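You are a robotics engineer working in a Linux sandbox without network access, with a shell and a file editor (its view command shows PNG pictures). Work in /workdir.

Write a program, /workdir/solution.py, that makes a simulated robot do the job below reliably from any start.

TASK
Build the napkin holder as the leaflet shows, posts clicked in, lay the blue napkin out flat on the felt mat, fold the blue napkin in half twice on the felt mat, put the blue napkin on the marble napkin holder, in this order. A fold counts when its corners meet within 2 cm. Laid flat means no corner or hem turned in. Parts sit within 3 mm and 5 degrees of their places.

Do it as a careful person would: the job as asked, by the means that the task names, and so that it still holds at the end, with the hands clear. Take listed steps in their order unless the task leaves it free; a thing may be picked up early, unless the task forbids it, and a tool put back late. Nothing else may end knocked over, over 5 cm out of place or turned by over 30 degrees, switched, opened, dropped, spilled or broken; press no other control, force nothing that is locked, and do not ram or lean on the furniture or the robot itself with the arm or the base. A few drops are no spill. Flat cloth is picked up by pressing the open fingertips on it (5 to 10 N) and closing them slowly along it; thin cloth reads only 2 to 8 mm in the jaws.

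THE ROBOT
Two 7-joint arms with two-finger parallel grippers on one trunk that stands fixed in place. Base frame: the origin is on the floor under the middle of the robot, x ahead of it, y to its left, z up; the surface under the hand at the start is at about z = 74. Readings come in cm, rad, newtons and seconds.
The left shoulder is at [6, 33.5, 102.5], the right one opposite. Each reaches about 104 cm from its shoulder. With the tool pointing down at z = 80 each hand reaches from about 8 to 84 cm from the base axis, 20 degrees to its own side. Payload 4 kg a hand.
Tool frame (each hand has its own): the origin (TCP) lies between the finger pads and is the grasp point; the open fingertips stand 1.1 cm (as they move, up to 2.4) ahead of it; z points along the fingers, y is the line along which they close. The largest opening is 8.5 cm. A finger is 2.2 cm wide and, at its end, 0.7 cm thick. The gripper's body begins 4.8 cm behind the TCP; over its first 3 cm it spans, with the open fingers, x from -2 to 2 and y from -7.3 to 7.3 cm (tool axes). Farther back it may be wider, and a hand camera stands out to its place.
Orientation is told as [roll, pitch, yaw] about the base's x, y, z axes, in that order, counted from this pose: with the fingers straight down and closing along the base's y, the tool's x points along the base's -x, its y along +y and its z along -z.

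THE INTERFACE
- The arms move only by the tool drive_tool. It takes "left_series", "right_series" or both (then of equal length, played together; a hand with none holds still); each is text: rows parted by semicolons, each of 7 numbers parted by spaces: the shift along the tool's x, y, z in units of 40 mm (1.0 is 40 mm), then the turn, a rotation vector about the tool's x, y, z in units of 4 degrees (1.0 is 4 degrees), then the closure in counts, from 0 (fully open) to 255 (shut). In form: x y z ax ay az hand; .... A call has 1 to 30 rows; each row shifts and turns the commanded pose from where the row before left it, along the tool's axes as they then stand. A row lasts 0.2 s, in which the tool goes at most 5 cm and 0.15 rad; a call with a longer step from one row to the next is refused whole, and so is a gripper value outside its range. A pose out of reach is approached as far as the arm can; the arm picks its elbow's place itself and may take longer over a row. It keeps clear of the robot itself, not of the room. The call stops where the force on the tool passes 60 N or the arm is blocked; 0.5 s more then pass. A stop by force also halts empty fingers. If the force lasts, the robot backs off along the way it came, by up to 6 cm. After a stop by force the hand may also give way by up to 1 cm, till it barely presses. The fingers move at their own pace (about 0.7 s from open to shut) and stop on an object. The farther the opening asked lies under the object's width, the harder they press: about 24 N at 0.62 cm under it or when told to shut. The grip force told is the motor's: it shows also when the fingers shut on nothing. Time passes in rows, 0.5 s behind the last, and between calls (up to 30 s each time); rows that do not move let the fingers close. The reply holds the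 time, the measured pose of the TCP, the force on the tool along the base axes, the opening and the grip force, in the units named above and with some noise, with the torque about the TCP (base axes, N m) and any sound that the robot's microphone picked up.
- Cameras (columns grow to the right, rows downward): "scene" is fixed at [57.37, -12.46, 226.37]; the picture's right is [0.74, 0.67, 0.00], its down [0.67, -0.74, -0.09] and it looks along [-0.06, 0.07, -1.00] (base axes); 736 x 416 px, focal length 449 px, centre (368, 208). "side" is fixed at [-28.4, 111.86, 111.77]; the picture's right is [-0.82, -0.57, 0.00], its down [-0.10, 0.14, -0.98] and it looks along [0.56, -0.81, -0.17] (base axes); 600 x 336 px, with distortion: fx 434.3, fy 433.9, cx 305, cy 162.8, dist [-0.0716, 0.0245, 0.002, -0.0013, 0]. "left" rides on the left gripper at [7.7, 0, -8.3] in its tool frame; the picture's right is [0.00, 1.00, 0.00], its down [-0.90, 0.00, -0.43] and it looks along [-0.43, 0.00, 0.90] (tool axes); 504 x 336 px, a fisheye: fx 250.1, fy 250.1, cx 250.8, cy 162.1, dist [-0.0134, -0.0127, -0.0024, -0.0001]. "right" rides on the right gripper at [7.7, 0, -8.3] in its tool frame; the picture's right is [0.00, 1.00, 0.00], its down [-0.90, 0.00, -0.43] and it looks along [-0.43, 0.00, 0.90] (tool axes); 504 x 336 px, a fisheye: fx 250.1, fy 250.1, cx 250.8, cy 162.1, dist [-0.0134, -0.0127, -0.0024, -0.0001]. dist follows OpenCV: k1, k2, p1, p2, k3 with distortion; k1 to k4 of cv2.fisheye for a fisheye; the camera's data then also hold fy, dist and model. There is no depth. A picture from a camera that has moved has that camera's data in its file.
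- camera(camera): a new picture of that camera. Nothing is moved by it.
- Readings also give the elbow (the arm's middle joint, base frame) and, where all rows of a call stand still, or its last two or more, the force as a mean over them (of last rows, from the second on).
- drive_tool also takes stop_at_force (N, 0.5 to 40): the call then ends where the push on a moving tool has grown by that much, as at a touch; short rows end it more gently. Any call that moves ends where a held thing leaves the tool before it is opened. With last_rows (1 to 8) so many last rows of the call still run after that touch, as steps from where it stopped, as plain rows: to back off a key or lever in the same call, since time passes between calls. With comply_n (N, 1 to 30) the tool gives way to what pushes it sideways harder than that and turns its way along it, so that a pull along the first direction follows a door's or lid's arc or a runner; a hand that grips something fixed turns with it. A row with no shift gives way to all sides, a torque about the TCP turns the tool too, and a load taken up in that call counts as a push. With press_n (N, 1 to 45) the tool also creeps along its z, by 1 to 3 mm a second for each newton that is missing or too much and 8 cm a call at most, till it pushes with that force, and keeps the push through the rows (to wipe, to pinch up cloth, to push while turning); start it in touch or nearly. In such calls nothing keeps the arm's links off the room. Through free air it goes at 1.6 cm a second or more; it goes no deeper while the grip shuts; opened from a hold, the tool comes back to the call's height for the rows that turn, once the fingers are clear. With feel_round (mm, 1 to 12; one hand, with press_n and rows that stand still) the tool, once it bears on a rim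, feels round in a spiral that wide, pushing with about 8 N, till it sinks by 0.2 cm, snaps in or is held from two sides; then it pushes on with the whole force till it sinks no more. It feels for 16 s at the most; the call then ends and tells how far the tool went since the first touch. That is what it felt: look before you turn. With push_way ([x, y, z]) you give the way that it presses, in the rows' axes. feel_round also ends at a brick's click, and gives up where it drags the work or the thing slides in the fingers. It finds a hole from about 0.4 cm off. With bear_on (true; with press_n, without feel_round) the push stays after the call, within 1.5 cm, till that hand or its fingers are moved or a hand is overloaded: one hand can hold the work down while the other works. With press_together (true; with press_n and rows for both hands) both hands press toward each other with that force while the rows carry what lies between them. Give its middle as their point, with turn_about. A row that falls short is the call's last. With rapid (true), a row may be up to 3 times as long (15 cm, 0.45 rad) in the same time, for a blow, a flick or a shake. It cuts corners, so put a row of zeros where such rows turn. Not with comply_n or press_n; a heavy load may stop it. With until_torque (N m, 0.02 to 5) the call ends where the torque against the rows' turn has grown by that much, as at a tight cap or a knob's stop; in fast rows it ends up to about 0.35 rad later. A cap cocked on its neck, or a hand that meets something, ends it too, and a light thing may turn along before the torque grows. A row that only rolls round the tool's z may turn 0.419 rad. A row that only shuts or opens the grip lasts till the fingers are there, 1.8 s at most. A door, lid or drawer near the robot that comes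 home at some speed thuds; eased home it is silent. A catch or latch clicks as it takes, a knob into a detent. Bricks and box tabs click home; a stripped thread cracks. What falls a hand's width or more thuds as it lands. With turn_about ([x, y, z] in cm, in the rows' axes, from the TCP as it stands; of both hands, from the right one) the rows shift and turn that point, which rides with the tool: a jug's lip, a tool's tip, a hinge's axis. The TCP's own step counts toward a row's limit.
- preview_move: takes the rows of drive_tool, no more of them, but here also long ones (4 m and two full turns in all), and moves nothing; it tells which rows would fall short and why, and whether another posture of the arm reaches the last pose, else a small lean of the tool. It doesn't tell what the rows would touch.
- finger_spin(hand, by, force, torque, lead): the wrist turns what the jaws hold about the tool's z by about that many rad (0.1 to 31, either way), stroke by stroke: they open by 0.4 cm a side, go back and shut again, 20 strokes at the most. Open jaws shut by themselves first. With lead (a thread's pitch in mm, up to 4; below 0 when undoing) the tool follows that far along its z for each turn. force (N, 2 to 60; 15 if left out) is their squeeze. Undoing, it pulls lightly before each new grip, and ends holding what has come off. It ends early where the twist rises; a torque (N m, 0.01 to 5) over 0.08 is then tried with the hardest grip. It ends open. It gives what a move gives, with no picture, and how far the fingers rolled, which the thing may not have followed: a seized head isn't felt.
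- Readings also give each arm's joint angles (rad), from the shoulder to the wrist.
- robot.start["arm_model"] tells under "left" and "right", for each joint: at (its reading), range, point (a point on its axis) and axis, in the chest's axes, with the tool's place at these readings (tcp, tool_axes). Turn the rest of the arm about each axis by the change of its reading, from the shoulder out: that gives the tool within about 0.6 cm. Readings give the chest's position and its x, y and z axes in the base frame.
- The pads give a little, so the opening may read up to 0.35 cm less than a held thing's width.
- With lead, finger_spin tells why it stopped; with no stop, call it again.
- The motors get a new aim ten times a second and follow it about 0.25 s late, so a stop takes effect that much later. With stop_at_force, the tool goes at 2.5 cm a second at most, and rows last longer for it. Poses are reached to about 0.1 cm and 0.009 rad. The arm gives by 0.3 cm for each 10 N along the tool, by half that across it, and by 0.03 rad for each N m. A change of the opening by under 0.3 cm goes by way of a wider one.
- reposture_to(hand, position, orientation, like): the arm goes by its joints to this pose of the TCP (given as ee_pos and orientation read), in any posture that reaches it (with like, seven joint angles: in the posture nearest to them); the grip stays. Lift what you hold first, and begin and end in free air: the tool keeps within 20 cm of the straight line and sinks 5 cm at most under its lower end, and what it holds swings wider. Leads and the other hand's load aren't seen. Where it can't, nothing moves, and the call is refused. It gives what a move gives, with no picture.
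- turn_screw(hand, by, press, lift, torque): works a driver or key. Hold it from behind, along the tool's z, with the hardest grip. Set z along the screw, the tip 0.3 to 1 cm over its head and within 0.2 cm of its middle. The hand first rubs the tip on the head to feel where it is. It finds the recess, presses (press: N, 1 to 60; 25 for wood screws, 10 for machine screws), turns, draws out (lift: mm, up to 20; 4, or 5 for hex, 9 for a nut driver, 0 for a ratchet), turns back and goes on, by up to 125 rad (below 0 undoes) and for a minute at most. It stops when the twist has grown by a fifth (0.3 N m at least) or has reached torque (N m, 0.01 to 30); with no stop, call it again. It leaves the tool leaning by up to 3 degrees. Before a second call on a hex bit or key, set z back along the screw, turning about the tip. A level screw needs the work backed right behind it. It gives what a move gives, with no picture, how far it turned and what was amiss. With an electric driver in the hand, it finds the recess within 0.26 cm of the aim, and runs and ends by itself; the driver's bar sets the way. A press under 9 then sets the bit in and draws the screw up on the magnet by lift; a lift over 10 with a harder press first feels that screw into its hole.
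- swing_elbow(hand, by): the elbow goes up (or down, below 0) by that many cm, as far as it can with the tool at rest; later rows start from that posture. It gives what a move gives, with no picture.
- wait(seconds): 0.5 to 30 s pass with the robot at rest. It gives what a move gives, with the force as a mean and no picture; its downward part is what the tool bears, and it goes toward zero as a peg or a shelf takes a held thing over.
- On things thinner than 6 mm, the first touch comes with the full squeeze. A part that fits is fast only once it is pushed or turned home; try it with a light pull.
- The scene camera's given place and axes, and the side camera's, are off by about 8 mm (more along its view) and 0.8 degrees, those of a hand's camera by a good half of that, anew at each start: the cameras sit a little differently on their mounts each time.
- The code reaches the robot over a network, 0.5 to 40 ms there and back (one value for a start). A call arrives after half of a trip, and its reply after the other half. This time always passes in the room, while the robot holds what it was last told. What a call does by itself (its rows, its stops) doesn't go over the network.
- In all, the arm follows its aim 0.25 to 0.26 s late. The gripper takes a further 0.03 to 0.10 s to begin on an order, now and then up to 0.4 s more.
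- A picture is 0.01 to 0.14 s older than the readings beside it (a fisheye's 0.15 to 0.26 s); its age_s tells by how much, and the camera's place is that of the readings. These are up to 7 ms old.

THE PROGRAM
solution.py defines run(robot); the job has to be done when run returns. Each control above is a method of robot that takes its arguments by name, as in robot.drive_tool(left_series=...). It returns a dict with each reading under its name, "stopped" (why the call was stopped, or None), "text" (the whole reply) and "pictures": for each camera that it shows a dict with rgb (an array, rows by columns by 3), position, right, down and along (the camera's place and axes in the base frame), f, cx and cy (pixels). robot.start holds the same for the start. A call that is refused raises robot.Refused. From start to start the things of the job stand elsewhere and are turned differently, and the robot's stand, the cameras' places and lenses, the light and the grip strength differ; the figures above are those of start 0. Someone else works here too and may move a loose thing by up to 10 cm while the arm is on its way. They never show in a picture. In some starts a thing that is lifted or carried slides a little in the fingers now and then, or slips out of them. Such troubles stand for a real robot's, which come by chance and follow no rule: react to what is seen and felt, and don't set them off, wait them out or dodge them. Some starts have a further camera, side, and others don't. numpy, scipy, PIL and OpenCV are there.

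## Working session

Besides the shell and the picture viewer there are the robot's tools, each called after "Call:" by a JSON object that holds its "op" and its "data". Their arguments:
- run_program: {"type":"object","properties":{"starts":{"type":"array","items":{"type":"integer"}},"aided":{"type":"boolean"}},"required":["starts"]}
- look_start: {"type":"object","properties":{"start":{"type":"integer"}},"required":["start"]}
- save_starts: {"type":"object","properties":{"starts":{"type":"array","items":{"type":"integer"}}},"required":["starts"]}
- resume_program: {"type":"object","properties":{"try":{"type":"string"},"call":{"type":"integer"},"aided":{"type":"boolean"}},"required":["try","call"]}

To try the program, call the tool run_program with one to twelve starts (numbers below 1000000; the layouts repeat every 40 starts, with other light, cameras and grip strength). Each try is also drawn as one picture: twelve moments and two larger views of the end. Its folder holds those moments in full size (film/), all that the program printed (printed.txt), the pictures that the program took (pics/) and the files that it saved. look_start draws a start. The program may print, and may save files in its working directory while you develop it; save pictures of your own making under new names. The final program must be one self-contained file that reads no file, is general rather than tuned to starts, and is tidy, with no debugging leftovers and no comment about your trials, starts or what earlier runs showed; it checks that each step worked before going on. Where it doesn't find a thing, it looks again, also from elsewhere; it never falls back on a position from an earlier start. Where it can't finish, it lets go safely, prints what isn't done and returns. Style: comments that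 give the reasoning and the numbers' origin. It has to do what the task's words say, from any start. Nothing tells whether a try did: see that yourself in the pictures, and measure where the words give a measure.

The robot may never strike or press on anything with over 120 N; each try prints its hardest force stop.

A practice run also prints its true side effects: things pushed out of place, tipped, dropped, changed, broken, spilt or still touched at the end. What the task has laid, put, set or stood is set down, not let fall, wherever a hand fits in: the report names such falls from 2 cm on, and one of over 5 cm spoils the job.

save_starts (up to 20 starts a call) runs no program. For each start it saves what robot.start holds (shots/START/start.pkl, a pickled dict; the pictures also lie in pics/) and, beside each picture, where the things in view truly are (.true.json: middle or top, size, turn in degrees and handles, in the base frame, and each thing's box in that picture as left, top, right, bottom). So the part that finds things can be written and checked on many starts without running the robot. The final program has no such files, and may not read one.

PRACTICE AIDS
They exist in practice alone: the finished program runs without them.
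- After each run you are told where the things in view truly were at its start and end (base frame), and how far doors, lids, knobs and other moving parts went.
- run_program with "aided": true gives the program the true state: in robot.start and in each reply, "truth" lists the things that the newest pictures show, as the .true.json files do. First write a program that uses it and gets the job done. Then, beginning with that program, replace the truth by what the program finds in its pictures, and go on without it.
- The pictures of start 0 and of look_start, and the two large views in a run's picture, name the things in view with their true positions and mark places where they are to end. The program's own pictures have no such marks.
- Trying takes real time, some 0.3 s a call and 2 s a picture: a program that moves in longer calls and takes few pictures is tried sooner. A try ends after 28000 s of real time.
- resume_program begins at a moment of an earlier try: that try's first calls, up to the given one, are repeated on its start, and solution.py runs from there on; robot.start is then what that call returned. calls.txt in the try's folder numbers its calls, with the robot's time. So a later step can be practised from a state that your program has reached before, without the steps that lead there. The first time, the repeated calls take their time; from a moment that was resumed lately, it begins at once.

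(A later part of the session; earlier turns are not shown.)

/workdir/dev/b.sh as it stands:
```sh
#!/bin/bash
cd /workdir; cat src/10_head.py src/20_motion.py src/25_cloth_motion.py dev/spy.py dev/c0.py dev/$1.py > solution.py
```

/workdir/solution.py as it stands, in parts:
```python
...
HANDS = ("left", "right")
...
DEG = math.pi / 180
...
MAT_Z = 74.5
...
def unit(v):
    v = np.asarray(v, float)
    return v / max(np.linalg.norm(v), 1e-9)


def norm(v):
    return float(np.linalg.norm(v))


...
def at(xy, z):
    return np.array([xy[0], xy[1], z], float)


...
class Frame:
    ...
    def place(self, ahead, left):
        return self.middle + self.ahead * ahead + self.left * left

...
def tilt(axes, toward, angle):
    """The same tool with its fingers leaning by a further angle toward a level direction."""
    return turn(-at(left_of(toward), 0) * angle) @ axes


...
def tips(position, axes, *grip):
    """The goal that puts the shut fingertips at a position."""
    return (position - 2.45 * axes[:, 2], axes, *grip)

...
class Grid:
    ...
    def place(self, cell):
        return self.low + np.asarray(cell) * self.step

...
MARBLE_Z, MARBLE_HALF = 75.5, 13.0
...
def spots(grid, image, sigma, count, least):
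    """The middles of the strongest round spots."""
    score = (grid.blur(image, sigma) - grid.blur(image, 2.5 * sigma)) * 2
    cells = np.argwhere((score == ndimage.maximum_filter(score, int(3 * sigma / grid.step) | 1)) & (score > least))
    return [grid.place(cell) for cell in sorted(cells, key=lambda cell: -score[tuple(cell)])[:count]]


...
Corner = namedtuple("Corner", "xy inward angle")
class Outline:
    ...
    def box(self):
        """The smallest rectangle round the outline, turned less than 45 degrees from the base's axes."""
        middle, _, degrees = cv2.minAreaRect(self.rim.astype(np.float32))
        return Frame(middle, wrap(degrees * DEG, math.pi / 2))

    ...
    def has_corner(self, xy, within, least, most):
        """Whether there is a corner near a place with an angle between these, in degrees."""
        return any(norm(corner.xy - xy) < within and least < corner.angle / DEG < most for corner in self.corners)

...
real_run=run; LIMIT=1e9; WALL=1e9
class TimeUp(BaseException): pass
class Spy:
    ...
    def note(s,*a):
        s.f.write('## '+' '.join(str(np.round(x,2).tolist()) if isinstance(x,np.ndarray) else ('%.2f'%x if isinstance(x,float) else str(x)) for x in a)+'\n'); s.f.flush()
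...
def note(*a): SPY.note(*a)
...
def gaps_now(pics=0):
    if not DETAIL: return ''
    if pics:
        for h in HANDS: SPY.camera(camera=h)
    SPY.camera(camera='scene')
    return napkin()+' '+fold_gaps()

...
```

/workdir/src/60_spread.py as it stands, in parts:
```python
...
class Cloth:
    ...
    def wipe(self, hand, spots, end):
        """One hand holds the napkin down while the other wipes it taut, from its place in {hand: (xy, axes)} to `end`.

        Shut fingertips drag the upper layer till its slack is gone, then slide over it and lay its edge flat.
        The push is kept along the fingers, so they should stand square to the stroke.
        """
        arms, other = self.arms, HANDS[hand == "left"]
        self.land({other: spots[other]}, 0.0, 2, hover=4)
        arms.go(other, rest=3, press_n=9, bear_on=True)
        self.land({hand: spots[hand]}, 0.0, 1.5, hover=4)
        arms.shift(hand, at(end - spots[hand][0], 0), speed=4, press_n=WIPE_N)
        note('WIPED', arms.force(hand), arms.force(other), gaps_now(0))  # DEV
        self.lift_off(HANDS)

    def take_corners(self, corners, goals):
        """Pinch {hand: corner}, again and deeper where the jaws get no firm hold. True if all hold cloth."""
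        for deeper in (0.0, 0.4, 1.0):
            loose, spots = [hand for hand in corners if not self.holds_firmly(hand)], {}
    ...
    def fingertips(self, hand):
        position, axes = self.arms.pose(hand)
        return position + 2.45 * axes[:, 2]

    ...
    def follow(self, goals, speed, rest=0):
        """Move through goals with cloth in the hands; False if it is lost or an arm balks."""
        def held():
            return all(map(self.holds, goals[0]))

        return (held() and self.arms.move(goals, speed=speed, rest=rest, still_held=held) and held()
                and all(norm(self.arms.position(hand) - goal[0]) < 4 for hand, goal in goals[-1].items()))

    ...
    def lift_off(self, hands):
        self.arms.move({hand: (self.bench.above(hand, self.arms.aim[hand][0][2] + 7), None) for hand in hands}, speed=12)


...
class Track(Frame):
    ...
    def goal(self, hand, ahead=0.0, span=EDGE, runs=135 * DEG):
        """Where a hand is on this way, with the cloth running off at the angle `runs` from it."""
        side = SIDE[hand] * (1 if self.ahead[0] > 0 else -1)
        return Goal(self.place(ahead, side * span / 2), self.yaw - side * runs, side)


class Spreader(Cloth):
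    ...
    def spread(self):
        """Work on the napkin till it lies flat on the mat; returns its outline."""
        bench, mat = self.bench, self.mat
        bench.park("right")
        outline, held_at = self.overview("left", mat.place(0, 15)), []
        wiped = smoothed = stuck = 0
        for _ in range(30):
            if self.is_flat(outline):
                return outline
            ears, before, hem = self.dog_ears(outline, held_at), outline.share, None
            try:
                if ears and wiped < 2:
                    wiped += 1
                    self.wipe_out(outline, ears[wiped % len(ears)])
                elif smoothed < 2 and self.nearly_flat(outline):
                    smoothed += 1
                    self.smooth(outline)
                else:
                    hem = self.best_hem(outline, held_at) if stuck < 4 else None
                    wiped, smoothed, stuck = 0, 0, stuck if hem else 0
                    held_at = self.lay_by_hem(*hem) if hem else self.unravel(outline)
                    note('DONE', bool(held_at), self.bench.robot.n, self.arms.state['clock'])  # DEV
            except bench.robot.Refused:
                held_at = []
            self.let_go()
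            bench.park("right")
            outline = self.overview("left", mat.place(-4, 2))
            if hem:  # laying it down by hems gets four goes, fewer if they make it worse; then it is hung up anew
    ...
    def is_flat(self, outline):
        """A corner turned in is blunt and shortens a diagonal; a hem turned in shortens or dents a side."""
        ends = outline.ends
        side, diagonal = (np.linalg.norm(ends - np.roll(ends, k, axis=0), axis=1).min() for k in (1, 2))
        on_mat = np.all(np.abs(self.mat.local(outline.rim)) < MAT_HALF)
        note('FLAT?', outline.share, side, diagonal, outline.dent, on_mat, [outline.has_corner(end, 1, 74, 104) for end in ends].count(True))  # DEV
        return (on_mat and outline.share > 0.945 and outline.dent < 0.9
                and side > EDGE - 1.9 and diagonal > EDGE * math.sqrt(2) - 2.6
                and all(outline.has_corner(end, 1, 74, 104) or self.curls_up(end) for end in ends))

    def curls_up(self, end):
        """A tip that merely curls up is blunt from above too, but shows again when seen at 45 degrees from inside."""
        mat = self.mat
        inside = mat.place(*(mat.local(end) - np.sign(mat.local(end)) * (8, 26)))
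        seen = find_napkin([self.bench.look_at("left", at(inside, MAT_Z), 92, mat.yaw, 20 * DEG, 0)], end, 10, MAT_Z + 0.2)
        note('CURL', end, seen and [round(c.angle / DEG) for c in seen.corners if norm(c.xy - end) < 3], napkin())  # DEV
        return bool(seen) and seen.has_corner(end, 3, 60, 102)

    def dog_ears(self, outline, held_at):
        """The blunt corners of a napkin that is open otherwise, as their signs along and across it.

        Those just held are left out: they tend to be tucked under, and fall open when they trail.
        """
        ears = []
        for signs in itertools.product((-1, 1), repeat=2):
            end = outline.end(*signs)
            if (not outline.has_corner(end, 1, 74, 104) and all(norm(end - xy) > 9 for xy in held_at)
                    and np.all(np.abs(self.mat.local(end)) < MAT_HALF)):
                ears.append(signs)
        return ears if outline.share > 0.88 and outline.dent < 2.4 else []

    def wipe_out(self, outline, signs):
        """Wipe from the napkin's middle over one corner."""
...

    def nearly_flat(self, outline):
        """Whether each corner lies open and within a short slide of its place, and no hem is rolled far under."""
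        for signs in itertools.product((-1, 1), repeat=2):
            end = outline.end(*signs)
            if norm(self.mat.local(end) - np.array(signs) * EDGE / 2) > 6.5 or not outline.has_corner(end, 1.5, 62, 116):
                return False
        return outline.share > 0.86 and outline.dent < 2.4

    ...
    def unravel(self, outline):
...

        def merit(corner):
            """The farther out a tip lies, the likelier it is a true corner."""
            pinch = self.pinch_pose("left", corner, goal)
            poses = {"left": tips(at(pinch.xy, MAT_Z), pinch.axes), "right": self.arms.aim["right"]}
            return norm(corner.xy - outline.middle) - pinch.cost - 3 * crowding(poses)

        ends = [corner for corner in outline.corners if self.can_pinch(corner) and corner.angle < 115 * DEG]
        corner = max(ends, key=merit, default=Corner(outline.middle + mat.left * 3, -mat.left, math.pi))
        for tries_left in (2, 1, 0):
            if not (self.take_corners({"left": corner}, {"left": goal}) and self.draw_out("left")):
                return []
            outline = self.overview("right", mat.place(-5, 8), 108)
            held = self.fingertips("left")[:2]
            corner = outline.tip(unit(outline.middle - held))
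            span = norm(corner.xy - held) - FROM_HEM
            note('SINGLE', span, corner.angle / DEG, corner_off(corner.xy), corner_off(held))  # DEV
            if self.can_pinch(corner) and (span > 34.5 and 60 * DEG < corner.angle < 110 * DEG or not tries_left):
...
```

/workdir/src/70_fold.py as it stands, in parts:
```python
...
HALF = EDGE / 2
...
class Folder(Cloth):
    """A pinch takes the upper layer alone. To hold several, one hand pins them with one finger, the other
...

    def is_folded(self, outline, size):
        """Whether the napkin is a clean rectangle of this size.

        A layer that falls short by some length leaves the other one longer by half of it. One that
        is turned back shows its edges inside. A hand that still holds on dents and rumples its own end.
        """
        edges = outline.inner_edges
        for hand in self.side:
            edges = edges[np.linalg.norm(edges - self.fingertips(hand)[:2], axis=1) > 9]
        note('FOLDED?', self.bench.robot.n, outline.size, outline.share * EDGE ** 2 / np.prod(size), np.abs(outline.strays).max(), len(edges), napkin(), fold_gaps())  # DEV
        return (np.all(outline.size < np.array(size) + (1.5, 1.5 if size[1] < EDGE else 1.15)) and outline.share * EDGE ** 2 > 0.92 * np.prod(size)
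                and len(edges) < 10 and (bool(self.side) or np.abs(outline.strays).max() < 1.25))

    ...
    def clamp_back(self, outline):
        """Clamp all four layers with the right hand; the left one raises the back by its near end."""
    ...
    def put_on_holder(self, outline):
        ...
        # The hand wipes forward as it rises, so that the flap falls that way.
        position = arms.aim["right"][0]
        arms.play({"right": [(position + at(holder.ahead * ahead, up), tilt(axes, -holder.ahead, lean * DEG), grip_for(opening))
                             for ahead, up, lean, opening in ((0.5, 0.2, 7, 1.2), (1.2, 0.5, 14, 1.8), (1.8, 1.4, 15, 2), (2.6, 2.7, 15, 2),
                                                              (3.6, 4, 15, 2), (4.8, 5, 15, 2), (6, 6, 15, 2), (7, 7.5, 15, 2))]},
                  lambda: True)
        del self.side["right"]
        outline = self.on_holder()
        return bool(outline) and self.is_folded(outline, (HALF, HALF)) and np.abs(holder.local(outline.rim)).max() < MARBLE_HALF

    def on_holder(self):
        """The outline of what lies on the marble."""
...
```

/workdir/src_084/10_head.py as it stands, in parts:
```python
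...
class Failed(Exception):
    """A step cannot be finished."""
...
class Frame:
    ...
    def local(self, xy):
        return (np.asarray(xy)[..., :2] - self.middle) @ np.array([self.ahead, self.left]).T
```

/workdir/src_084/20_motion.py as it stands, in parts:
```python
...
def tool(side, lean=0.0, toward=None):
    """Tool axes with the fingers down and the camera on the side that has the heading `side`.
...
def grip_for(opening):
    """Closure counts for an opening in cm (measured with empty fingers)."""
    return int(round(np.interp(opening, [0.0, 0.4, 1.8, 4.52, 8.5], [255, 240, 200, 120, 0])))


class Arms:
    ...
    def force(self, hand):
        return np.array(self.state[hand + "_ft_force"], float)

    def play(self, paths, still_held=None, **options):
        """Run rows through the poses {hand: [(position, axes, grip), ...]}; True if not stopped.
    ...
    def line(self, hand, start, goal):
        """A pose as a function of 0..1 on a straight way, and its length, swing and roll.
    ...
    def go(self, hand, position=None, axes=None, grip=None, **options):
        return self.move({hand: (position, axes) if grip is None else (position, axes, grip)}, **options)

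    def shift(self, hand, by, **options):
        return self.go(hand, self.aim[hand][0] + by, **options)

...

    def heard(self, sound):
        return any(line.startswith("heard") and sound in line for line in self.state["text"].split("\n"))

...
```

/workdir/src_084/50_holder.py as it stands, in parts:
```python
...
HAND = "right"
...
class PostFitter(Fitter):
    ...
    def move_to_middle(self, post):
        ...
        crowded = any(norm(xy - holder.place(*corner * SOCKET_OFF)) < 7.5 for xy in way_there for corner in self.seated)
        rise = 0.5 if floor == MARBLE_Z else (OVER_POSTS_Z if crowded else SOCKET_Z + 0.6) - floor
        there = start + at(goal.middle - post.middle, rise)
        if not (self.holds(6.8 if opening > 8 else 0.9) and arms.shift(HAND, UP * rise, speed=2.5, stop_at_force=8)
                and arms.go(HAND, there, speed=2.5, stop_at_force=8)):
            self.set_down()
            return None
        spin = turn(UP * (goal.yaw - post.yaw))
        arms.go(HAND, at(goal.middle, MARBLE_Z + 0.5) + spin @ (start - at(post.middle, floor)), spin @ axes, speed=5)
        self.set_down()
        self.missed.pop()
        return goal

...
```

```bash
cd /workdir; rm -rf src_086; cp -r src src_086; python - <<'E'
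import re
def sub(f,a,b):
    s=open(f).read(); assert s.count(a)==1,(f,a,s.count(a)); open(f,'w').write(s.replace(a,b))
f='src/60_spread.py'
s=open(f).read()
i=s.index("    def dog_ears"); j=s.index("    def nearly_flat"); s=s[:i]+s[j:]; open(f,'w').write(s)
sub(f,'''        wiped = smoothed = stuck = 0
''','''        smoothed = stuck = 0
''')
sub(f,'''            ears, before, hem = self.dog_ears(outline, held_at), outline.share, None
            try:
                if ears and wiped < 2:
                    wiped += 1
                    self.wipe_out(outline, ears[wiped % len(ears)])
                elif smoothed''','''            before, hem = outline.share, None
            try:
                if smoothed''')
sub(f,"wiped, smoothed, stuck = 0, 0, stuck if hem else 0","smoothed, stuck = 0, stuck if hem else 0")
sub(f,"and all(outline.has_corner(end, 1, 74, 104) or self.curls_up(end)","and all(outline.has_corner(end, 1, 74, 110) or self.curls_up(end)")
sub(f,'''        note('WIPED', arms.force(hand), arms.force(other), gaps_now(0))  # DEV
        self.lift_off(HANDS)
''','''        note('WIPED', arms.force(hand), arms.force(other), gaps_now(0))  # DEV
        if norm(arms.force(hand)[:2]) > 5:  # cloth has caught on the fingers; they go back out of it
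            arms.shift(hand, at(unit(spots[hand][0] - end) * 2.0, 0.8), speed=4)
        self.lift_off([hand])
        self.lift_off([other])
''')
sub(f,'''        corner = max(ends, key=merit, default=Corner(outline.middle + mat.left * 3, -mat.left, math.pi))
''','''        anywhere = Corner(outline.nearest_cell(mat.place(0, 10)), -mat.left, math.pi)
        corner = max(ends, key=merit, default=anywhere)
''') if 0 else None
f='src/50_holder.py'
sub(f,'''        arms.go(HAND, at(goal.middle, MARBLE_Z + 0.5) + spin @ (start - at(post.middle, floor)), spin @ axes, speed=5)
''','''        end = at(goal.middle, MARBLE_Z + 0.5) + spin @ (start - at(post.middle, floor))
        pose, _, _, roll = arms.line(HAND, arms.aim[HAND], (end, spin @ axes))
        for k in np.linspace(0, 1, 2 + int(roll / (45 * DEG)))[1:]:
            arms.go(HAND, *pose(k), speed=5)
            arms.lift_elbow(HAND)
''')
f='src/20_motion.py'
sub(f,'''    def heard(self''','''    def lift_elbow(self, hand):
        """A long roll of an upright tool takes the elbow along, on the right toward the wall."""
        if self.state[hand + "_joint angles"][2] < -0.1:
            self.state = self.robot.swing_elbow(hand=hand, by=20)

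    def heard(self''')
f='src/70_fold.py'
sub(f,"def is_folded(self, outline, size):","def is_folded(self, outline, size, askew=1.25):")
sub(f,"np.abs(outline.strays).max() < 1.25))","np.abs(outline.strays).max() < askew))")
sub(f,"return bool(outline) and self.is_folded(outline, (HALF, HALF)) and np","return bool(outline) and self.is_folded(outline, (HALF, HALF), 1.0) and np")
E
cat > dev/m19.py <<'E'

LIMIT=1400; WALL=2200; DETAIL=0
END=MARBLE_Z+1
VARS=dict(
 A=[(-22,-.7,80,25,0),(-16,-.7,79,15,0),(-10,-.7,78.5,5,0),(3.8,-.7,END,0,0)],
 B=[(-22,-.7,75.9,25,0),(-17.5,-.7,75.7,15,0),(-15.3,-.7,76,10,0),(-13.3,-.7,76.9,5,0),(3.8,-.7,END,0,0)],
 C=[(-22,4,80,25,0),(-16,2.2,79,15,0),(-10,.8,78.5,5,0),(3.8,-1.8,END,0,0)],
 D=[(-22,4.5,76.5,25,0),(-17.5,3.8,76.3,10,0),(-15.3,1.5,76.4,5,0),(-13.3,0.5,77,5,0),(3.8,-1.8,END,0,0)],
 E=[(-22,7,79,15,0),(-15.8,7,78.5,0,0),(-15.3,-.7,78.2,0,0),(-10,-.7,77.8,0,0),(3.8,-.7,END,0,0)],
 G=[(-22,-.7,80,25,20),(-16,-.7,79,15,18),(-10,-.7,78.5,5,8),(3.8,-.7,END,0,0)])
def exp_put(self, outline):
    global DETAIL
    DETAIL=1
    arms, holder = self.arms, self.bench.holder
    if not self.clamp_back(outline): raise TimeUp()
    start, yaw = self.fingertips("right"), outline.box.yaw
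    lifted = [(start + at(outline.box.left * left, up), tool(yaw)) for left, up in ((1, 3.5), (2, 8.5))]
    lifted += [(at(self.mat.place(-3, 3), MAT_Z + 15), tool(yaw)), (at(holder.place(0, 24), 100), tool(holder.yaw))]
    if not self.follow([{"right": tips(*pose)} for pose in lifted], 10, rest=2): raise TimeUp()
    note('STAGE', gaps_now(0))
    order=['ABCDEG','BDAGCE','CGEADB','DEGBAC','EADCGB','GCBEAD'][SEED%6]
    axes = tool(holder.yaw - math.pi / 2)
    def over(ahead, left, z, lean=0.0, roll=0.0): return at(holder.place(ahead, left), z), tilt(tilt(axes, -holder.left, roll*DEG), -holder.ahead, lean * DEG)
    for i,v in enumerate(order):
        V=VARS[v]
        first=([over(-8,-.7,102)] if i==0 else [over(-1,-.7,85),over(-8,-.7,91)])+[over(-22,V[0][1],100 if i==0 else 91,*V[0][3:]),over(*V[0])]
        if not self.follow([{"right": tips(*pose)} for pose in first], 18, rest=2): raise TimeUp()
        if not self.follow([{"right": tips(*over(*p))} for p in V[1:]], 7, rest=2): raise TimeUp()
        SPY.camera(camera='right')
        note('VAR',v,i,self.bench.robot.n,self.fingertips('right'),gaps_now(0))
    position = arms.aim["right"][0]
    arms.play({"right": [(position + at(holder.ahead * ahead, up), tilt(axes, -holder.ahead, lean * DEG), grip_for(opening))
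                         for ahead, up, lean, opening in ((0.5, 0.2, 7, 1.2), (1.2, 0.5, 14, 1.8), (1.8, 1.4, 15, 2), (2.6, 2.7, 15, 2),
                                                          (3.6, 4, 15, 2), (4.8, 5, 15, 2), (6, 6, 15, 2), (7, 7.5, 15, 2))]}, lambda: True)
    del self.side["right"]
    outline = self.on_holder(); self.is_folded(outline, (HALF, HALF)); raise TimeUp()
Folder.put_on_holder=exp_put
def main(robot):
    global SEED
    SEED=int(round(robot.start['left_ee_pos'][0]*100+robot.start['right_ee_pos'][1]*100))%6
    note('SEED',SEED)
    real_run(robot); note('END',robot.n)
E
dev/B.sh m19; python -m pyflakes solution.py 2>/dev/null | head; python - <<'E'
import solution as S, numpy as np
ax=S.tool(-np.pi/2); r=S.tilt(ax,-np.array([0,1.]),20*S.DEG); print(r[:,2].round(2), 'fingers toward right => the left (hem) side of the sheet goes', 'down' if (r@ax.T@np.array([0,1,0]))[2]<0 else 'up')
E
```

```text
[ 0.   -0.34 -0.94] fingers toward right => the left (hem) side of the sheet goes down
```

```bash
cd /workdir; python - <<'E'
def sub(f,a,b):
    s=open(f).read(); assert s.count(a)==1,(f,a,s.count(a)); open(f,'w').write(s.replace(a,b))
sub('src/60_spread.py','''        corner = max(ends, key=merit, default=Corner(outline.middle + mat.left * 3, -mat.left, math.pi))
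''','''        on_table = outline.cells[mat.local(outline.cells)[:, 0] > -18]
        if not len(on_table):
            raise Failed("the napkin has left the table")
        corner = max(ends, key=merit, default=Corner(on_table.mean(0) + mat.left * 3, -mat.left, math.pi))
''')
E
dev/B.sh m19
```

```text
(no output)
```

Call:
{"op": "run_program", "data": {"starts": [0,1,2,3,4,5,9,12,15,16,18,22], "aided": true}}

```text
start 0: the program ran to its end; ended at 827 s after 500 calls; force stops 0; side effects: none; picture: runs/087_start0/film.png
truly, at the start (base frame, cm): brass rail middle [53.5, -14.9, 75.0], turned -4.0 degrees; brass rail middle [48.0, -5.3, 75.0], turned 11.0 degrees; brass post middle [70.0, -22.7, 78.3], turned 89.0 degrees; brass post middle [69.9, -28.2, 78.3], turned 89.0 degrees; brass post middle [69.8, -33.7, 78.3], turned 89.0 degrees; brass post middle [69.7, -39.2, 78.3], turned 89.0 degrees; blue napkin middle [52.0, 38.9, 76.4], its own corners [[44.2, 41.0, 74.7], [50.4, 28.2, 74.6], [50.4, 40.1, 80.2], [48.5, 51.8, 74.1]], 20% lying open; felt mat top [52.8, 2.0, 74.5], turned -90.0 degrees; marble napkin holder top [48.5, -35.0, 75.5], turned -90.0 degrees; napkin holder middle [48.5, -35.0, 75.4], turned -90.0 degrees; post block middle [69.9, -30.9, 74.8], turned -1.0 degrees; napkin holder leaflet middle [84.1, -31.0, 87.3], turned -90.0 degrees
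truly, at the end (base frame, cm): brass rail middle [48.4, -46.7, 82.3], turned 0.0 degrees; brass rail middle [48.5, -23.3, 82.3], turned 0.0 degrees; brass post middle [36.8, -46.7, 79.5], turned 23.0 degrees; brass post middle [36.8, -23.3, 79.5], turned 24.0 degrees; brass post middle [60.2, -23.3, 79.5], turned 89.0 degrees; brass post middle [60.2, -46.7, 79.5], turned 88.0 degrees; blue napkin middle [48.5, -35.4, 76.3], its own corners [[39.4, -27.3, 75.8], [40.1, -27.3, 76.8], [39.2, -33.4, 75.7], [40.2, -26.9, 75.9]], 22% lying open; felt mat top [52.8, 2.0, 74.5], turned -90.0 degrees; marble napkin holder top [48.5, -35.0, 75.5], turned -90.0 degrees; napkin holder middle [48.5, -35.0, 75.4], turned -90.0 degrees; post block middle [69.9, -31.0, 74.8], turned -1.0 degrees; napkin holder leaflet middle [84.1, -31.0, 87.3], turned -90.0 degrees
time up

start 1: the program ran to its end; ended at 1402 s after 1053 calls; force stops 0; side effects: none; picture: runs/087_start1/film.png
truly, at the start (base frame, cm): brass rail middle [63.0, -22.7, 75.0], turned -171.0 degrees; brass rail middle [56.7, -2.1, 75.0], turned -150.0 degrees; brass post middle [78.1, -34.2, 78.3], turned 89.0 degrees; brass post middle [78.0, -39.7, 78.3], turned 89.0 degrees; brass post middle [77.9, -45.2, 78.3], turned 89.0 degrees; brass post middle [77.9, -50.7, 78.3], turned 89.0 degrees; blue napkin middle [71.1, 32.0, 75.9], its own corners [[64.8, 30.7, 74.3], [72.5, 20.6, 74.2], [68.6, 38.1, 77.1], [67.8, 43.5, 74.1]], 19% lying open; felt mat top [62.8, -3.0, 74.5], turned -90.0 degrees; marble napkin holder top [58.5, -40.0, 75.5], turned -90.0 degrees; napkin holder middle [58.5, -40.0, 75.4], turned -90.0 degrees; post block middle [78.0, -42.4, 74.8], turned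 -1.0 degrees; napkin holder leaflet middle [92.9, -33.1, 87.3], turned -93.0 degrees
truly, at the end (base frame, cm): brass rail middle [58.5, -51.7, 82.3], turned 180.0 degrees; brass rail middle [54.1, -18.9, 75.0], turned -143.0 degrees; brass post middle [46.8, -51.7, 79.5], turned 15.0 degrees; brass post middle [46.8, -28.3, 79.5], turned 23.0 degrees; brass post middle [62.3, -22.1, 75.2], turned -35.0 degrees; brass post middle [70.2, -51.7, 79.5], turned 89.0 degrees; blue napkin middle [71.1, 32.0, 75.9], its own corners [[64.8, 30.7, 74.3], [72.5, 20.6, 74.2], [68.6, 38.1, 77.1], [67.8, 43.5, 74.1]], 19% lying open; felt mat top [62.8, -3.0, 74.5], turned -90.0 degrees; marble napkin holder top [58.5, -40.0, 75.5], turned -90.0 degrees; napkin holder middle [58.5, -40.0, 75.4], turned -90.0 degrees; post block middle [78.1, -42.4, 74.8], turned -1.0 degrees
time up

start 2: the program ran to its end; ended at 889 s after 551 calls; force stops 0; side effects: none; picture: runs/087_start2/film.png
truly, at the start (base frame, cm): brass rail middle [61.9, -22.0, 75.0], turned -1.0 degrees; brass rail middle [65.7, -9.9, 75.0], turned 15.0 degrees; brass post middle [76.2, -34.3, 78.3], turned 98.0 degrees; brass post middle [77.0, -39.7, 78.3], turned 98.0 degrees; brass post middle [77.8, -45.2, 78.3], turned 98.0 degrees; brass post middle [78.6, -50.6, 78.3], turned 98.0 degrees; blue napkin middle [65.0, 31.7, 76.0], its own corners [[57.5, 31.9, 74.7], [65.1, 20.7, 74.2], [60.7, 31.5, 79.2], [61.9, 46.1, 74.1]], 18% lying open; felt mat top [62.8, -3.0, 74.5], turned -90.0 degrees; marble napkin holder top [58.5, -40.0, 75.5], turned -90.0 degrees; napkin holder middle [58.5, -40.0, 75.4], turned -90.0 degrees; post block middle [77.4, -42.4,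 74.8], turned 8.0 degrees
truly, at the end (base frame, cm): brass rail middle [58.5, -51.7, 82.3], turned 0.0 degrees; brass rail middle [58.5, -28.3, 82.3], turned 0.0 degrees; brass post middle [46.8, -51.7, 79.5], turned 34.0 degrees; brass post middle [46.8, -28.3, 79.5], turned 33.0 degrees; brass post middle [70.2, -28.3, 79.5], turned 99.0 degrees; brass post middle [70.2, -51.7, 79.5], turned 98.0 degrees; blue napkin middle [56.9, -40.5, 76.3], its own corners [[48.1, -37.7, 75.7], [48.3, -37.8, 75.6], [48.5, -32.0, 75.9], [47.9, -32.6, 75.7]], 23% lying open; felt mat top [62.8, -3.0, 74.5], turned -90.0 degrees; marble napkin holder top [58.5, -40.0, 75.5], turned -90.0 degrees; napkin holder middle [58.5, -40.0, 75.4], turned -90.0 degrees; post block middle [77.6, -42.4, 74.8], turned 8.0 degrees; napkin holder leaflet middle [94.8, -35.7, 87.3], turned -91.0 degrees
time up

start 3: the program ran to its end; ended at 1020 s after 606 calls; force stops 0; side effects: none; picture: runs/087_start3/film.png
truly, at the start (base frame, cm): brass rail middle [42.4, 4.8, 75.0], turned 21.0 degrees; brass rail middle [46.8, -6.3, 75.0], turned 9.0 degrees; brass post middle [65.0, -24.4, 78.3], turned 93.0 degrees; brass post middle [65.2, -29.9, 78.3], turned 93.0 degrees; brass post middle [65.4, -35.4, 78.3], turned 93.0 degrees; brass post middle [65.7, -40.9, 78.3], turned 93.0 degrees; blue napkin middle [44.2, 38.3, 76.4], its own corners [[38.2, 38.1, 74.5], [45.7, 27.9, 74.2], [41.2, 33.4, 80.0], [39.7, 52.3, 74.1]], 17% lying open; felt mat top [47.8, 2.0, 74.5], turned -90.0 degrees; marble napkin holder top [43.5, -35.0, 75.5], turned -90.0 degrees; napkin holder middle [43.5, -35.0, 75.4], turned -90.0 degrees; post block middle [65.3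, -32.6, 74.8], turned 3.0 degrees; napkin holder leaflet middle [79.1, -31.0, 87.3], turned -90.0 degrees
truly, at the end (base frame, cm): brass rail middle [43.6, -23.2, 82.3], turned 0.0 degrees; brass rail middle [43.6, -46.6, 82.3], turned 0.0 degrees; brass post middle [31.8, -46.7, 79.5], turned 27.0 degrees; brass post middle [31.8, -23.3, 79.5], turned 27.0 degrees; brass post middle [55.2, -23.3, 79.5], turned 94.0 degrees; blue napkin middle [50.0, 3.7, 74.8], its own corners [[33.4, 22.8, 74.8], [37.0, -9.5, 76.4], [66.4, -15.9, 75.7], [67.7, 19.6, 75.7]], 91% lying open; felt mat top [47.8, 2.0, 74.5], turned -90.0 degrees; marble napkin holder top [43.5, -35.0, 75.5], turned -90.0 degrees; post block middle [65.0, -32.7, 74.8], turned 4.0 degrees; napkin holder leaflet middle [79.1, -31.0, 87.3], turned -90.0 degrees; napkin holder middle [43.5, -35.0, 75.4], turned -90.0 degrees
time up

start 4: the program ran to its end; ended at 1280 s after 800 calls; force stops 0; side effects: nh napkin is still touched; picture: runs/087_start4/film.png
truly, at the start (base frame, cm): brass rail middle [57.3, -23.8, 75.0], turned 2.0 degrees; brass rail middle [57.3, -14.6, 75.0], turned 161.0 degrees; brass post middle [74.6, -33.6, 78.3], turned 79.0 degrees; brass post middle [73.6, -39.0, 78.3], turned 79.0 degrees; brass post middle [72.6, -44.4, 78.3], turned 79.0 degrees; brass post middle [71.5, -49.8, 78.3], turned 79.0 degrees; blue napkin middle [63.5, 27.9, 76.2], its own corners [[55.0, 27.9, 74.2], [63.0, 17.1, 74.2], [60.7, 24.8, 78.6], [60.0, 41.9, 74.1]], 19% lying open; felt mat top [57.8, -8.0, 74.5], turned -90.0 degrees; marble napkin holder top [53.5, -45.0, 75.5], turned -90.0 degrees; napkin holder middle [53.5, -45.0, 75.4], turned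 -90.0 degrees; post block middle [73.1, -41.7, 74.8], turned -11.0 degrees; napkin holder leaflet middle [89.1, -41.0, 87.3], turned -90.0 degrees
truly, at the end (base frame, cm): brass rail middle [53.5, -56.7, 82.3], turned 0.0 degrees; brass rail middle [53.6, -33.3, 82.3], turned -180.0 degrees; brass post middle [41.8, -56.7, 79.5], turned 15.0 degrees; brass post middle [41.8, -33.3, 79.5], turned 15.0 degrees; brass post middle [65.2, -33.3, 79.5], turned 80.0 degrees; brass post middle [65.2, -56.7, 79.5], turned 80.0 degrees; blue napkin middle [52.8, 19.2, 75.5], its own corners [[52.9, 18.1, 74.4], [56.5, -3.9, 74.6], [48.0, 21.2, 74.1], [52.3, 41.3, 74.1]], 49% lying open; felt mat top [57.8, -8.0, 74.5], turned -90.0 degrees; marble napkin holder top [53.5, -45.0, 75.5], turned -90.0 degrees; brass band middle [56.0, 64.0, 74.6], turned -90.0 degrees; short barrel middle [67.0, 64.0, 75.4], turned -90.0 degrees; ring burr middle [55.0, 73.0, 74.7], turned -90.0 degrees; shaft guide middle [63.0, 73.0, 74.4], turned -90.0 degrees; drive plate middle [71.0, 73.0, 74.6], turned -90.0 degrees; post block middle [72.9, -41.7, 74.8], turned -11.0 degrees; napkin holder middle [53.5, -45.0, 75.4], turned -90.0 degrees
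time up

start 5: the program ran to its end; ended at 712 s after 454 calls; force stops 0; side effects: none; picture: runs/087_start5/film.png
truly, at the start (base frame, cm): brass rail middle [61.6, -20.2, 75.0], turned -177.0 degrees; brass rail middle [52.9, -9.0, 75.0], turned -162.0 degrees; brass post middle [73.8, -30.2, 78.3], turned 95.0 degrees; brass post middle [74.3, -35.6, 78.3], turned 95.0 degrees; brass post middle [74.8, -41.1, 78.3], turned 95.0 degrees; brass post middle [75.3, -46.6, 78.3], turned 95.0 degrees; blue napkin middle [63.8, 32.1, 75.9], its own corners [[57.1, 30.5, 74.1], [67.6, 22.1, 74.1], [60.9, 41.1, 76.5], [55.1, 42.0, 74.1]], 19% lying open; felt mat top [57.8, -3.0, 74.5], turned -90.0 degrees; marble napkin holder top [53.5, -40.0, 75.5], turned -90.0 degrees; napkin holder middle [53.5, -40.0, 75.4], turned -90.0 degrees; post block middle [74.6, -38.4, 74.8], turned 5.0 degrees
truly, at the end (base frame, cm): brass rail middle [53.6, -51.7, 82.3], turned 180.0 degrees; brass rail middle [53.6, -28.2, 82.3], turned -180.0 degrees; brass post middle [41.8, -51.7, 79.5], turned 30.0 degrees; brass post middle [41.8, -28.3, 79.5], turned 30.0 degrees; brass post middle [65.2, -28.3, 79.5], turned 94.0 degrees; brass post middle [65.2, -51.7, 79.5], turned 95.0 degrees; blue napkin middle [52.4, -41.3, 76.1], its own corners [[44.0, -32.0, 75.7], [43.8, -32.3, 75.7], [43.6, -35.2, 75.7], [43.5, -35.7, 75.8]], 25% lying open; felt mat top [57.8, -3.0, 74.5], turned -90.0 degrees; marble napkin holder top [53.5, -40.0, 75.5], turned -90.0 degrees; napkin holder middle [53.5, -40.0, 75.4], turned -90.0 degrees; post block middle [74.7, -38.2, 74.8], turned 5.0 degrees; brass band middle [56.0, 69.0, 74.6], turned -90.0 degrees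; napkin holder leaflet middle [89.9, -35.8, 87.3], turned -91.0 degrees
time up

start 9: the program ran to its end; ended at 1120 s after 690 calls; force stops 0; side effects: none; picture: runs/087_start9/film.png
truly, at the start (base frame, cm): brass rail middle [48.5, -28.2, 75.0], turned -3.0 degrees; brass rail middle [46.5, -16.7, 75.0], turned 146.0 degrees; brass post middle [67.6, -37.7, 78.3], turned 93.0 degrees; brass post middle [67.9, -43.2, 78.3], turned 93.0 degrees; brass post middle [68.2, -48.7, 78.3], turned 93.0 degrees; brass post middle [68.5, -54.2, 78.3], turned 93.0 degrees; blue napkin middle [53.1, 22.3, 76.4], its own corners [[45.7, 23.0, 74.2], [51.2, 11.6, 74.1], [48.1, 22.0, 78.6], [52.6, 36.0, 74.1]], 18% lying open; felt mat top [52.8, -13.0, 74.5], turned -90.0 degrees; marble napkin holder top [48.5, -50.0, 75.5], turned -90.0 degrees; napkin holder middle [48.5, -50.0, 75.4], turned -90.0 degrees
truly, at the end (base frame, cm): brass rail middle [48.4, -61.7, 82.3], turned 0.0 degrees; brass rail middle [48.5, -38.2, 82.3], turned 180.0 degrees; brass post middle [36.8, -61.7, 79.5], turned 28.0 degrees; brass post middle [36.8, -38.3, 79.5], turned 28.0 degrees; brass post middle [60.2, -38.3, 79.5], turned 93.0 degrees; brass post middle [60.2, -61.7, 79.5], turned 93.0 degrees; blue napkin middle [47.8, -49.9, 76.4], its own corners [[39.3, -47.3, 77.5], [38.4, -44.5, 75.7], [39.0, -41.7, 75.7], [40.4, -41.3, 75.7]], 22% lying open; felt mat top [52.8, -13.0, 74.5], turned -90.0 degrees; marble napkin holder top [48.5, -50.0, 75.5], turned -90.0 degrees; napkin holder middle [48.5, -50.0, 75.4], turned -90.0 degrees; post block middle [68.0, -46.0, 74.8], turned 3.0 degrees; brass band middle [51.0, 59.0, 74.6], turned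 -90.0 degrees; ring burr middle [50.0, 68.0, 74.7], turned -90.0 degrees; short barrel middle [62.0, 59.0, 75.4], turned -90.0 degrees; shaft guide middle [58.0, 68.0, 74.4], turned -90.0 degrees; napkin holder leaflet middle [84.5, -43.4, 87.3], turned -92.0 degrees
time up

start 12: the program ran to its end; ended at 1105 s after 632 calls; force stops 0; side effects: nh napkin is still touched; picture: runs/087_start12/film.png
truly, at the start (base frame, cm): brass rail middle [67.1, -19.4, 75.0], turned -1.0 degrees; brass rail middle [63.9, -8.0, 75.0], turned -8.0 degrees; brass post middle [76.7, -32.1, 78.3], turned 95.0 degrees; brass post middle [77.2, -37.6, 78.3], turned 95.0 degrees; brass post middle [77.7, -43.1, 78.3], turned 95.0 degrees; brass post middle [78.1, -48.5, 78.3], turned 95.0 degrees; blue napkin middle [67.6, 29.9, 75.9], its own corners [[59.8, 29.9, 74.3], [66.8, 19.0, 74.2], [68.4, 38.5, 76.7], [65.8, 42.3, 74.1]], 20% lying open; felt mat top [62.8, -8.0, 74.5], turned -90.0 degrees; marble napkin holder top [58.5, -45.0, 75.5], turned -90.0 degrees; napkin holder middle [58.5, -45.0, 75.4], turned -90.0 degrees
truly, at the end (base frame, cm): brass rail middle [58.5, -56.7, 82.3], turned 0.0 degrees; brass rail middle [58.5, -33.2, 82.3], turned 0.0 degrees; brass post middle [46.8, -56.7, 79.5], turned 30.0 degrees; brass post middle [46.8, -33.3, 79.5], turned 76.0 degrees; brass post middle [70.2, -33.3, 79.5], turned 95.0 degrees; brass post middle [70.2, -56.7, 79.5], turned 88.0 degrees; blue napkin middle [36.7, -40.4, 74.0], its own corners [[38.1, -35.7, 64.3], [38.9, -37.5, 64.6], [40.0, -37.2, 64.5], [37.5, -34.8, 65.0]], 7% lying open; felt mat top [62.8, -8.0, 74.5], turned -90.0 degrees; marble napkin holder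 top [58.5, -45.0, 75.5], turned -90.0 degrees; napkin holder middle [58.5, -45.0, 75.4], turned -90.0 degrees; post block middle [77.5, -40.3, 74.8], turned 5.0 degrees; brass band middle [61.0, 64.0, 74.6], turned -90.0 degrees
time up

start 15: the program ran to its end; ended at 725 s after 456 calls; force stops 0; side effects: none; picture: runs/087_start15/film.png
truly, at the start (base frame, cm): brass rail middle [50.8, -19.1, 75.0], turned 3.0 degrees; brass rail middle [54.7, -10.0, 75.0], turned 13.0 degrees; brass post middle [70.5, -27.2, 78.3], turned 81.0 degrees; brass post middle [69.7, -32.7, 78.3], turned 81.0 degrees; brass post middle [68.8, -38.1, 78.3], turned 81.0 degrees; brass post middle [68.0, -43.5, 78.3], turned 81.0 degrees; blue napkin middle [57.6, 32.2, 76.0], its own corners [[50.0, 33.7, 75.5], [54.3, 21.9, 74.2], [57.6, 33.1, 79.1], [58.6, 44.2, 74.3]], 20% lying open; felt mat top [52.8, -3.0, 74.5], turned -90.0 degrees; marble napkin holder top [48.5, -40.0, 75.5], turned -90.0 degrees; napkin holder middle [48.5, -40.0, 75.4], turned -90.0 degrees; post block middle [69.3, -35.4, 74.8], turned -9.0 degrees; napkin holder leaflet middle [84.4, -34.7, 87.3], turned -90.0 degrees
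truly, at the end (base frame, cm): brass rail middle [48.6, -51.7, 82.3], turned 0.0 degrees; brass rail middle [48.5, -28.3, 82.3], turned 0.0 degrees; brass post middle [36.8, -51.7, 79.5], turned 15.0 degrees; brass post middle [36.8, -28.3, 79.5], turned 15.0 degrees; brass post middle [60.2, -28.3, 79.5], turned 80.0 degrees; brass post middle [60.2, -51.7, 79.5], turned 81.0 degrees; blue napkin middle [47.7, -39.7, 75.9], its own corners [[38.6, -30.8, 76.0], [38.7, -34.5, 75.7], [38.5, -32.2, 75.7], [38.4, -31.1, 76.0]], 25% lying open; felt mat top [52.8, -3.0, 74.5], turned -90.0 degrees; marble napkin holder top [48.5, -40.0, 75.5], turned -90.0 degrees; napkin holder middle [48.5, -40.0, 75.4], turned -90.0 degrees; post block middle [69.3, -35.3, 74.8], turned -9.0 degrees; brass band middle [51.0, 69.0, 74.6], turned -90.0 degrees; napkin holder leaflet middle [84.4, -34.7, 87.3], turned -90.0 degrees
time up

start 16: the program ran to its end; ended at 792 s after 501 calls; force stops 0; side effects: none; picture: runs/087_start16/film.png
truly, at the start (base frame, cm): brass rail middle [51.7, -16.1, 75.0], turned 14.0 degrees; brass rail middle [54.2, -6.1, 75.0], turned -177.0 degrees; brass post middle [74.0, -34.0, 78.3], turned 81.0 degrees; brass post middle [73.2, -39.5, 78.3], turned 81.0 degrees; brass post middle [72.3, -44.9, 78.3], turned 81.0 degrees; brass post middle [71.5, -50.3, 78.3], turned 81.0 degrees; blue napkin middle [63.2, 32.7, 76.5], its own corners [[54.8, 31.2, 74.1], [63.1, 20.5, 74.1], [61.2, 28.1, 79.1], [65.2, 46.5, 74.1]], 19% lying open; felt mat top [57.8, -3.0, 74.5], turned -90.0 degrees; marble napkin holder top [53.5, -40.0, 75.5], turned -90.0 degrees; napkin holder middle [53.5, -40.0, 75.4], turned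 -90.0 degrees; post block middle [72.8, -42.2, 74.8], turned -9.0 degrees
truly, at the end (base frame, cm): brass rail middle [53.4, -51.7, 82.3], turned 0.0 degrees; brass rail middle [53.6, -28.4, 82.3], turned 180.0 degrees; brass post middle [41.8, -51.7, 79.5], turned 16.0 degrees; brass post middle [41.8, -28.3, 79.5], turned 16.0 degrees; brass post middle [65.2, -28.3, 79.5], turned 81.0 degrees; brass post middle [65.2, -51.7, 79.5], turned 81.0 degrees; blue napkin middle [52.5, -39.6, 76.1], its own corners [[43.8, -30.6, 75.7], [43.8, -30.7, 75.7], [43.4, -31.9, 75.7], [43.7, -34.3, 75.7]], 24% lying open; felt mat top [57.8, -3.0, 74.5], turned -90.0 degrees; marble napkin holder top [53.5, -40.0, 75.5], turned -90.0 degrees; napkin holder middle [53.5, -40.0, 75.4], turned -90.0 degrees; post block middle [72.7, -42.2, 74.8], turned -9.0 degrees; napkin holder leaflet middle [89.0, -35.2, 87.3], turned -89.0 degrees; brass band middle [56.0, 69.0, 74.6], turned -90.0 degrees
time up

start 18: the program ran to its end; ended at 1133 s after 657 calls; force stops 0; side effects: nh napkin is still touched; picture: runs/087_start18/film.png
truly, at the start (base frame, cm): brass rail middle [62.5, -22.7, 75.0], turned 4.0 degrees; brass rail middle [57.6, -3.1, 75.0], turned -56.0 degrees; brass post middle [74.6, -36.0, 78.3], turned 78.0 degrees; brass post middle [73.4, -41.3, 78.3], turned 78.0 degrees; brass post middle [72.3, -46.7, 78.3], turned 78.0 degrees; brass post middle [71.2, -52.1, 78.3], turned 78.0 degrees; blue napkin middle [56.4, 28.6, 75.9], its own corners [[49.7, 31.3, 74.5], [53.8, 17.5, 74.2], [59.6, 36.7, 76.5], [55.7, 44.1, 74.4]], 19% lying open; felt mat top [57.8, -8.0, 74.5], turned -90.0 degrees; marble napkin holder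 top [53.5, -45.0, 75.5], turned -90.0 degrees; napkin holder middle [53.5, -45.0, 75.4], turned -90.0 degrees; post block middle [72.9, -44.0, 74.8], turned -12.0 degrees; napkin holder leaflet middle [88.5, -36.7, 87.3], turned -91.0 degrees
truly, at the end (base frame, cm): brass rail middle [53.5, -56.6, 82.3], turned 0.0 degrees; brass rail middle [53.6, -33.2, 82.3], turned 0.0 degrees; brass post middle [41.8, -56.7, 79.5], turned 14.0 degrees; brass post middle [41.8, -33.3, 79.5], turned 14.0 degrees; brass post middle [65.2, -33.3, 79.5], turned 79.0 degrees; brass post middle [65.2, -56.7, 79.5], turned 79.0 degrees; blue napkin middle [51.4, -5.2, 75.6], its own corners [[43.7, -22.2, 77.1], [43.4, 11.9, 74.7], [43.7, 11.5, 74.6], [44.9, -20.7, 76.6]], 39% lying open; felt mat top [57.8, -8.0, 74.5], turned -90.0 degrees; marble napkin holder top [53.5, -45.0, 75.5], turned -90.0 degrees; napkin holder middle [53.5, -45.0, 75.4], turned -90.0 degrees; post block middle [72.9, -44.0, 74.8], turned -12.0 degrees; napkin holder leaflet middle [88.5, -36.7, 87.3], turned -91.0 degrees
time up

start 22: the program ran to its end; ended at 1150 s after 687 calls; force stops 0; side effects: none; picture: runs/087_start22/film.png
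truly, at the start (base frame, cm): brass rail middle [51.5, -5.2, 75.0], turned -1.0 degrees; brass rail middle [47.2, -16.6, 75.0], turned 16.0 degrees; brass post middle [67.2, -27.9, 78.3], turned 93.0 degrees; brass post middle [67.5, -33.4, 78.3], turned 93.0 degrees; brass post middle [67.8, -38.9, 78.3], turned 93.0 degrees; brass post middle [68.1, -44.4, 78.3], turned 93.0 degrees; blue napkin middle [53.9, 32.1, 76.0], its own corners [[45.7, 29.6, 74.1], [57.5, 21.5, 74.4], [50.8, 32.8, 79.2], [46.6, 43.6, 74.1]], 21% lying open; felt mat top [52.8, -3.0, 74.5], turned -90.0 degrees; marble napkin holder top [48.5, -40.0, 75.5], turned -90.0 degrees; napkin holder middle [48.5, -40.0, 75.4], turned -90.0 degrees; post block middle [67.7, -36.1, 74.8], turned 3.0 degrees
truly, at the end (base frame, cm): brass rail middle [48.5, -28.3, 82.3], turned 0.0 degrees; brass rail middle [48.4, -51.7, 82.3], turned 0.0 degrees; brass post middle [36.8, -51.7, 79.5], turned 28.0 degrees; brass post middle [36.8, -28.3, 79.5], turned 28.0 degrees; brass post middle [60.2, -28.3, 79.5], turned 93.0 degrees; brass post middle [60.2, -51.7, 79.5], turned 93.0 degrees; blue napkin middle [51.7, 7.9, 74.8], its own corners [[43.3, 16.6, 75.0], [43.3, 16.1, 74.8], [43.3, 16.6, 74.6], [43.4, 16.8, 75.1]], 26% lying open; felt mat top [52.8, -3.0, 74.5], turned -90.0 degrees; marble napkin holder top [48.5, -40.0, 75.5], turned -90.0 degrees; napkin holder middle [48.5, -40.0, 75.4], turned -90.0 degrees; post block middle [67.6, -36.1, 74.8], turned 3.0 degrees
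time up
```

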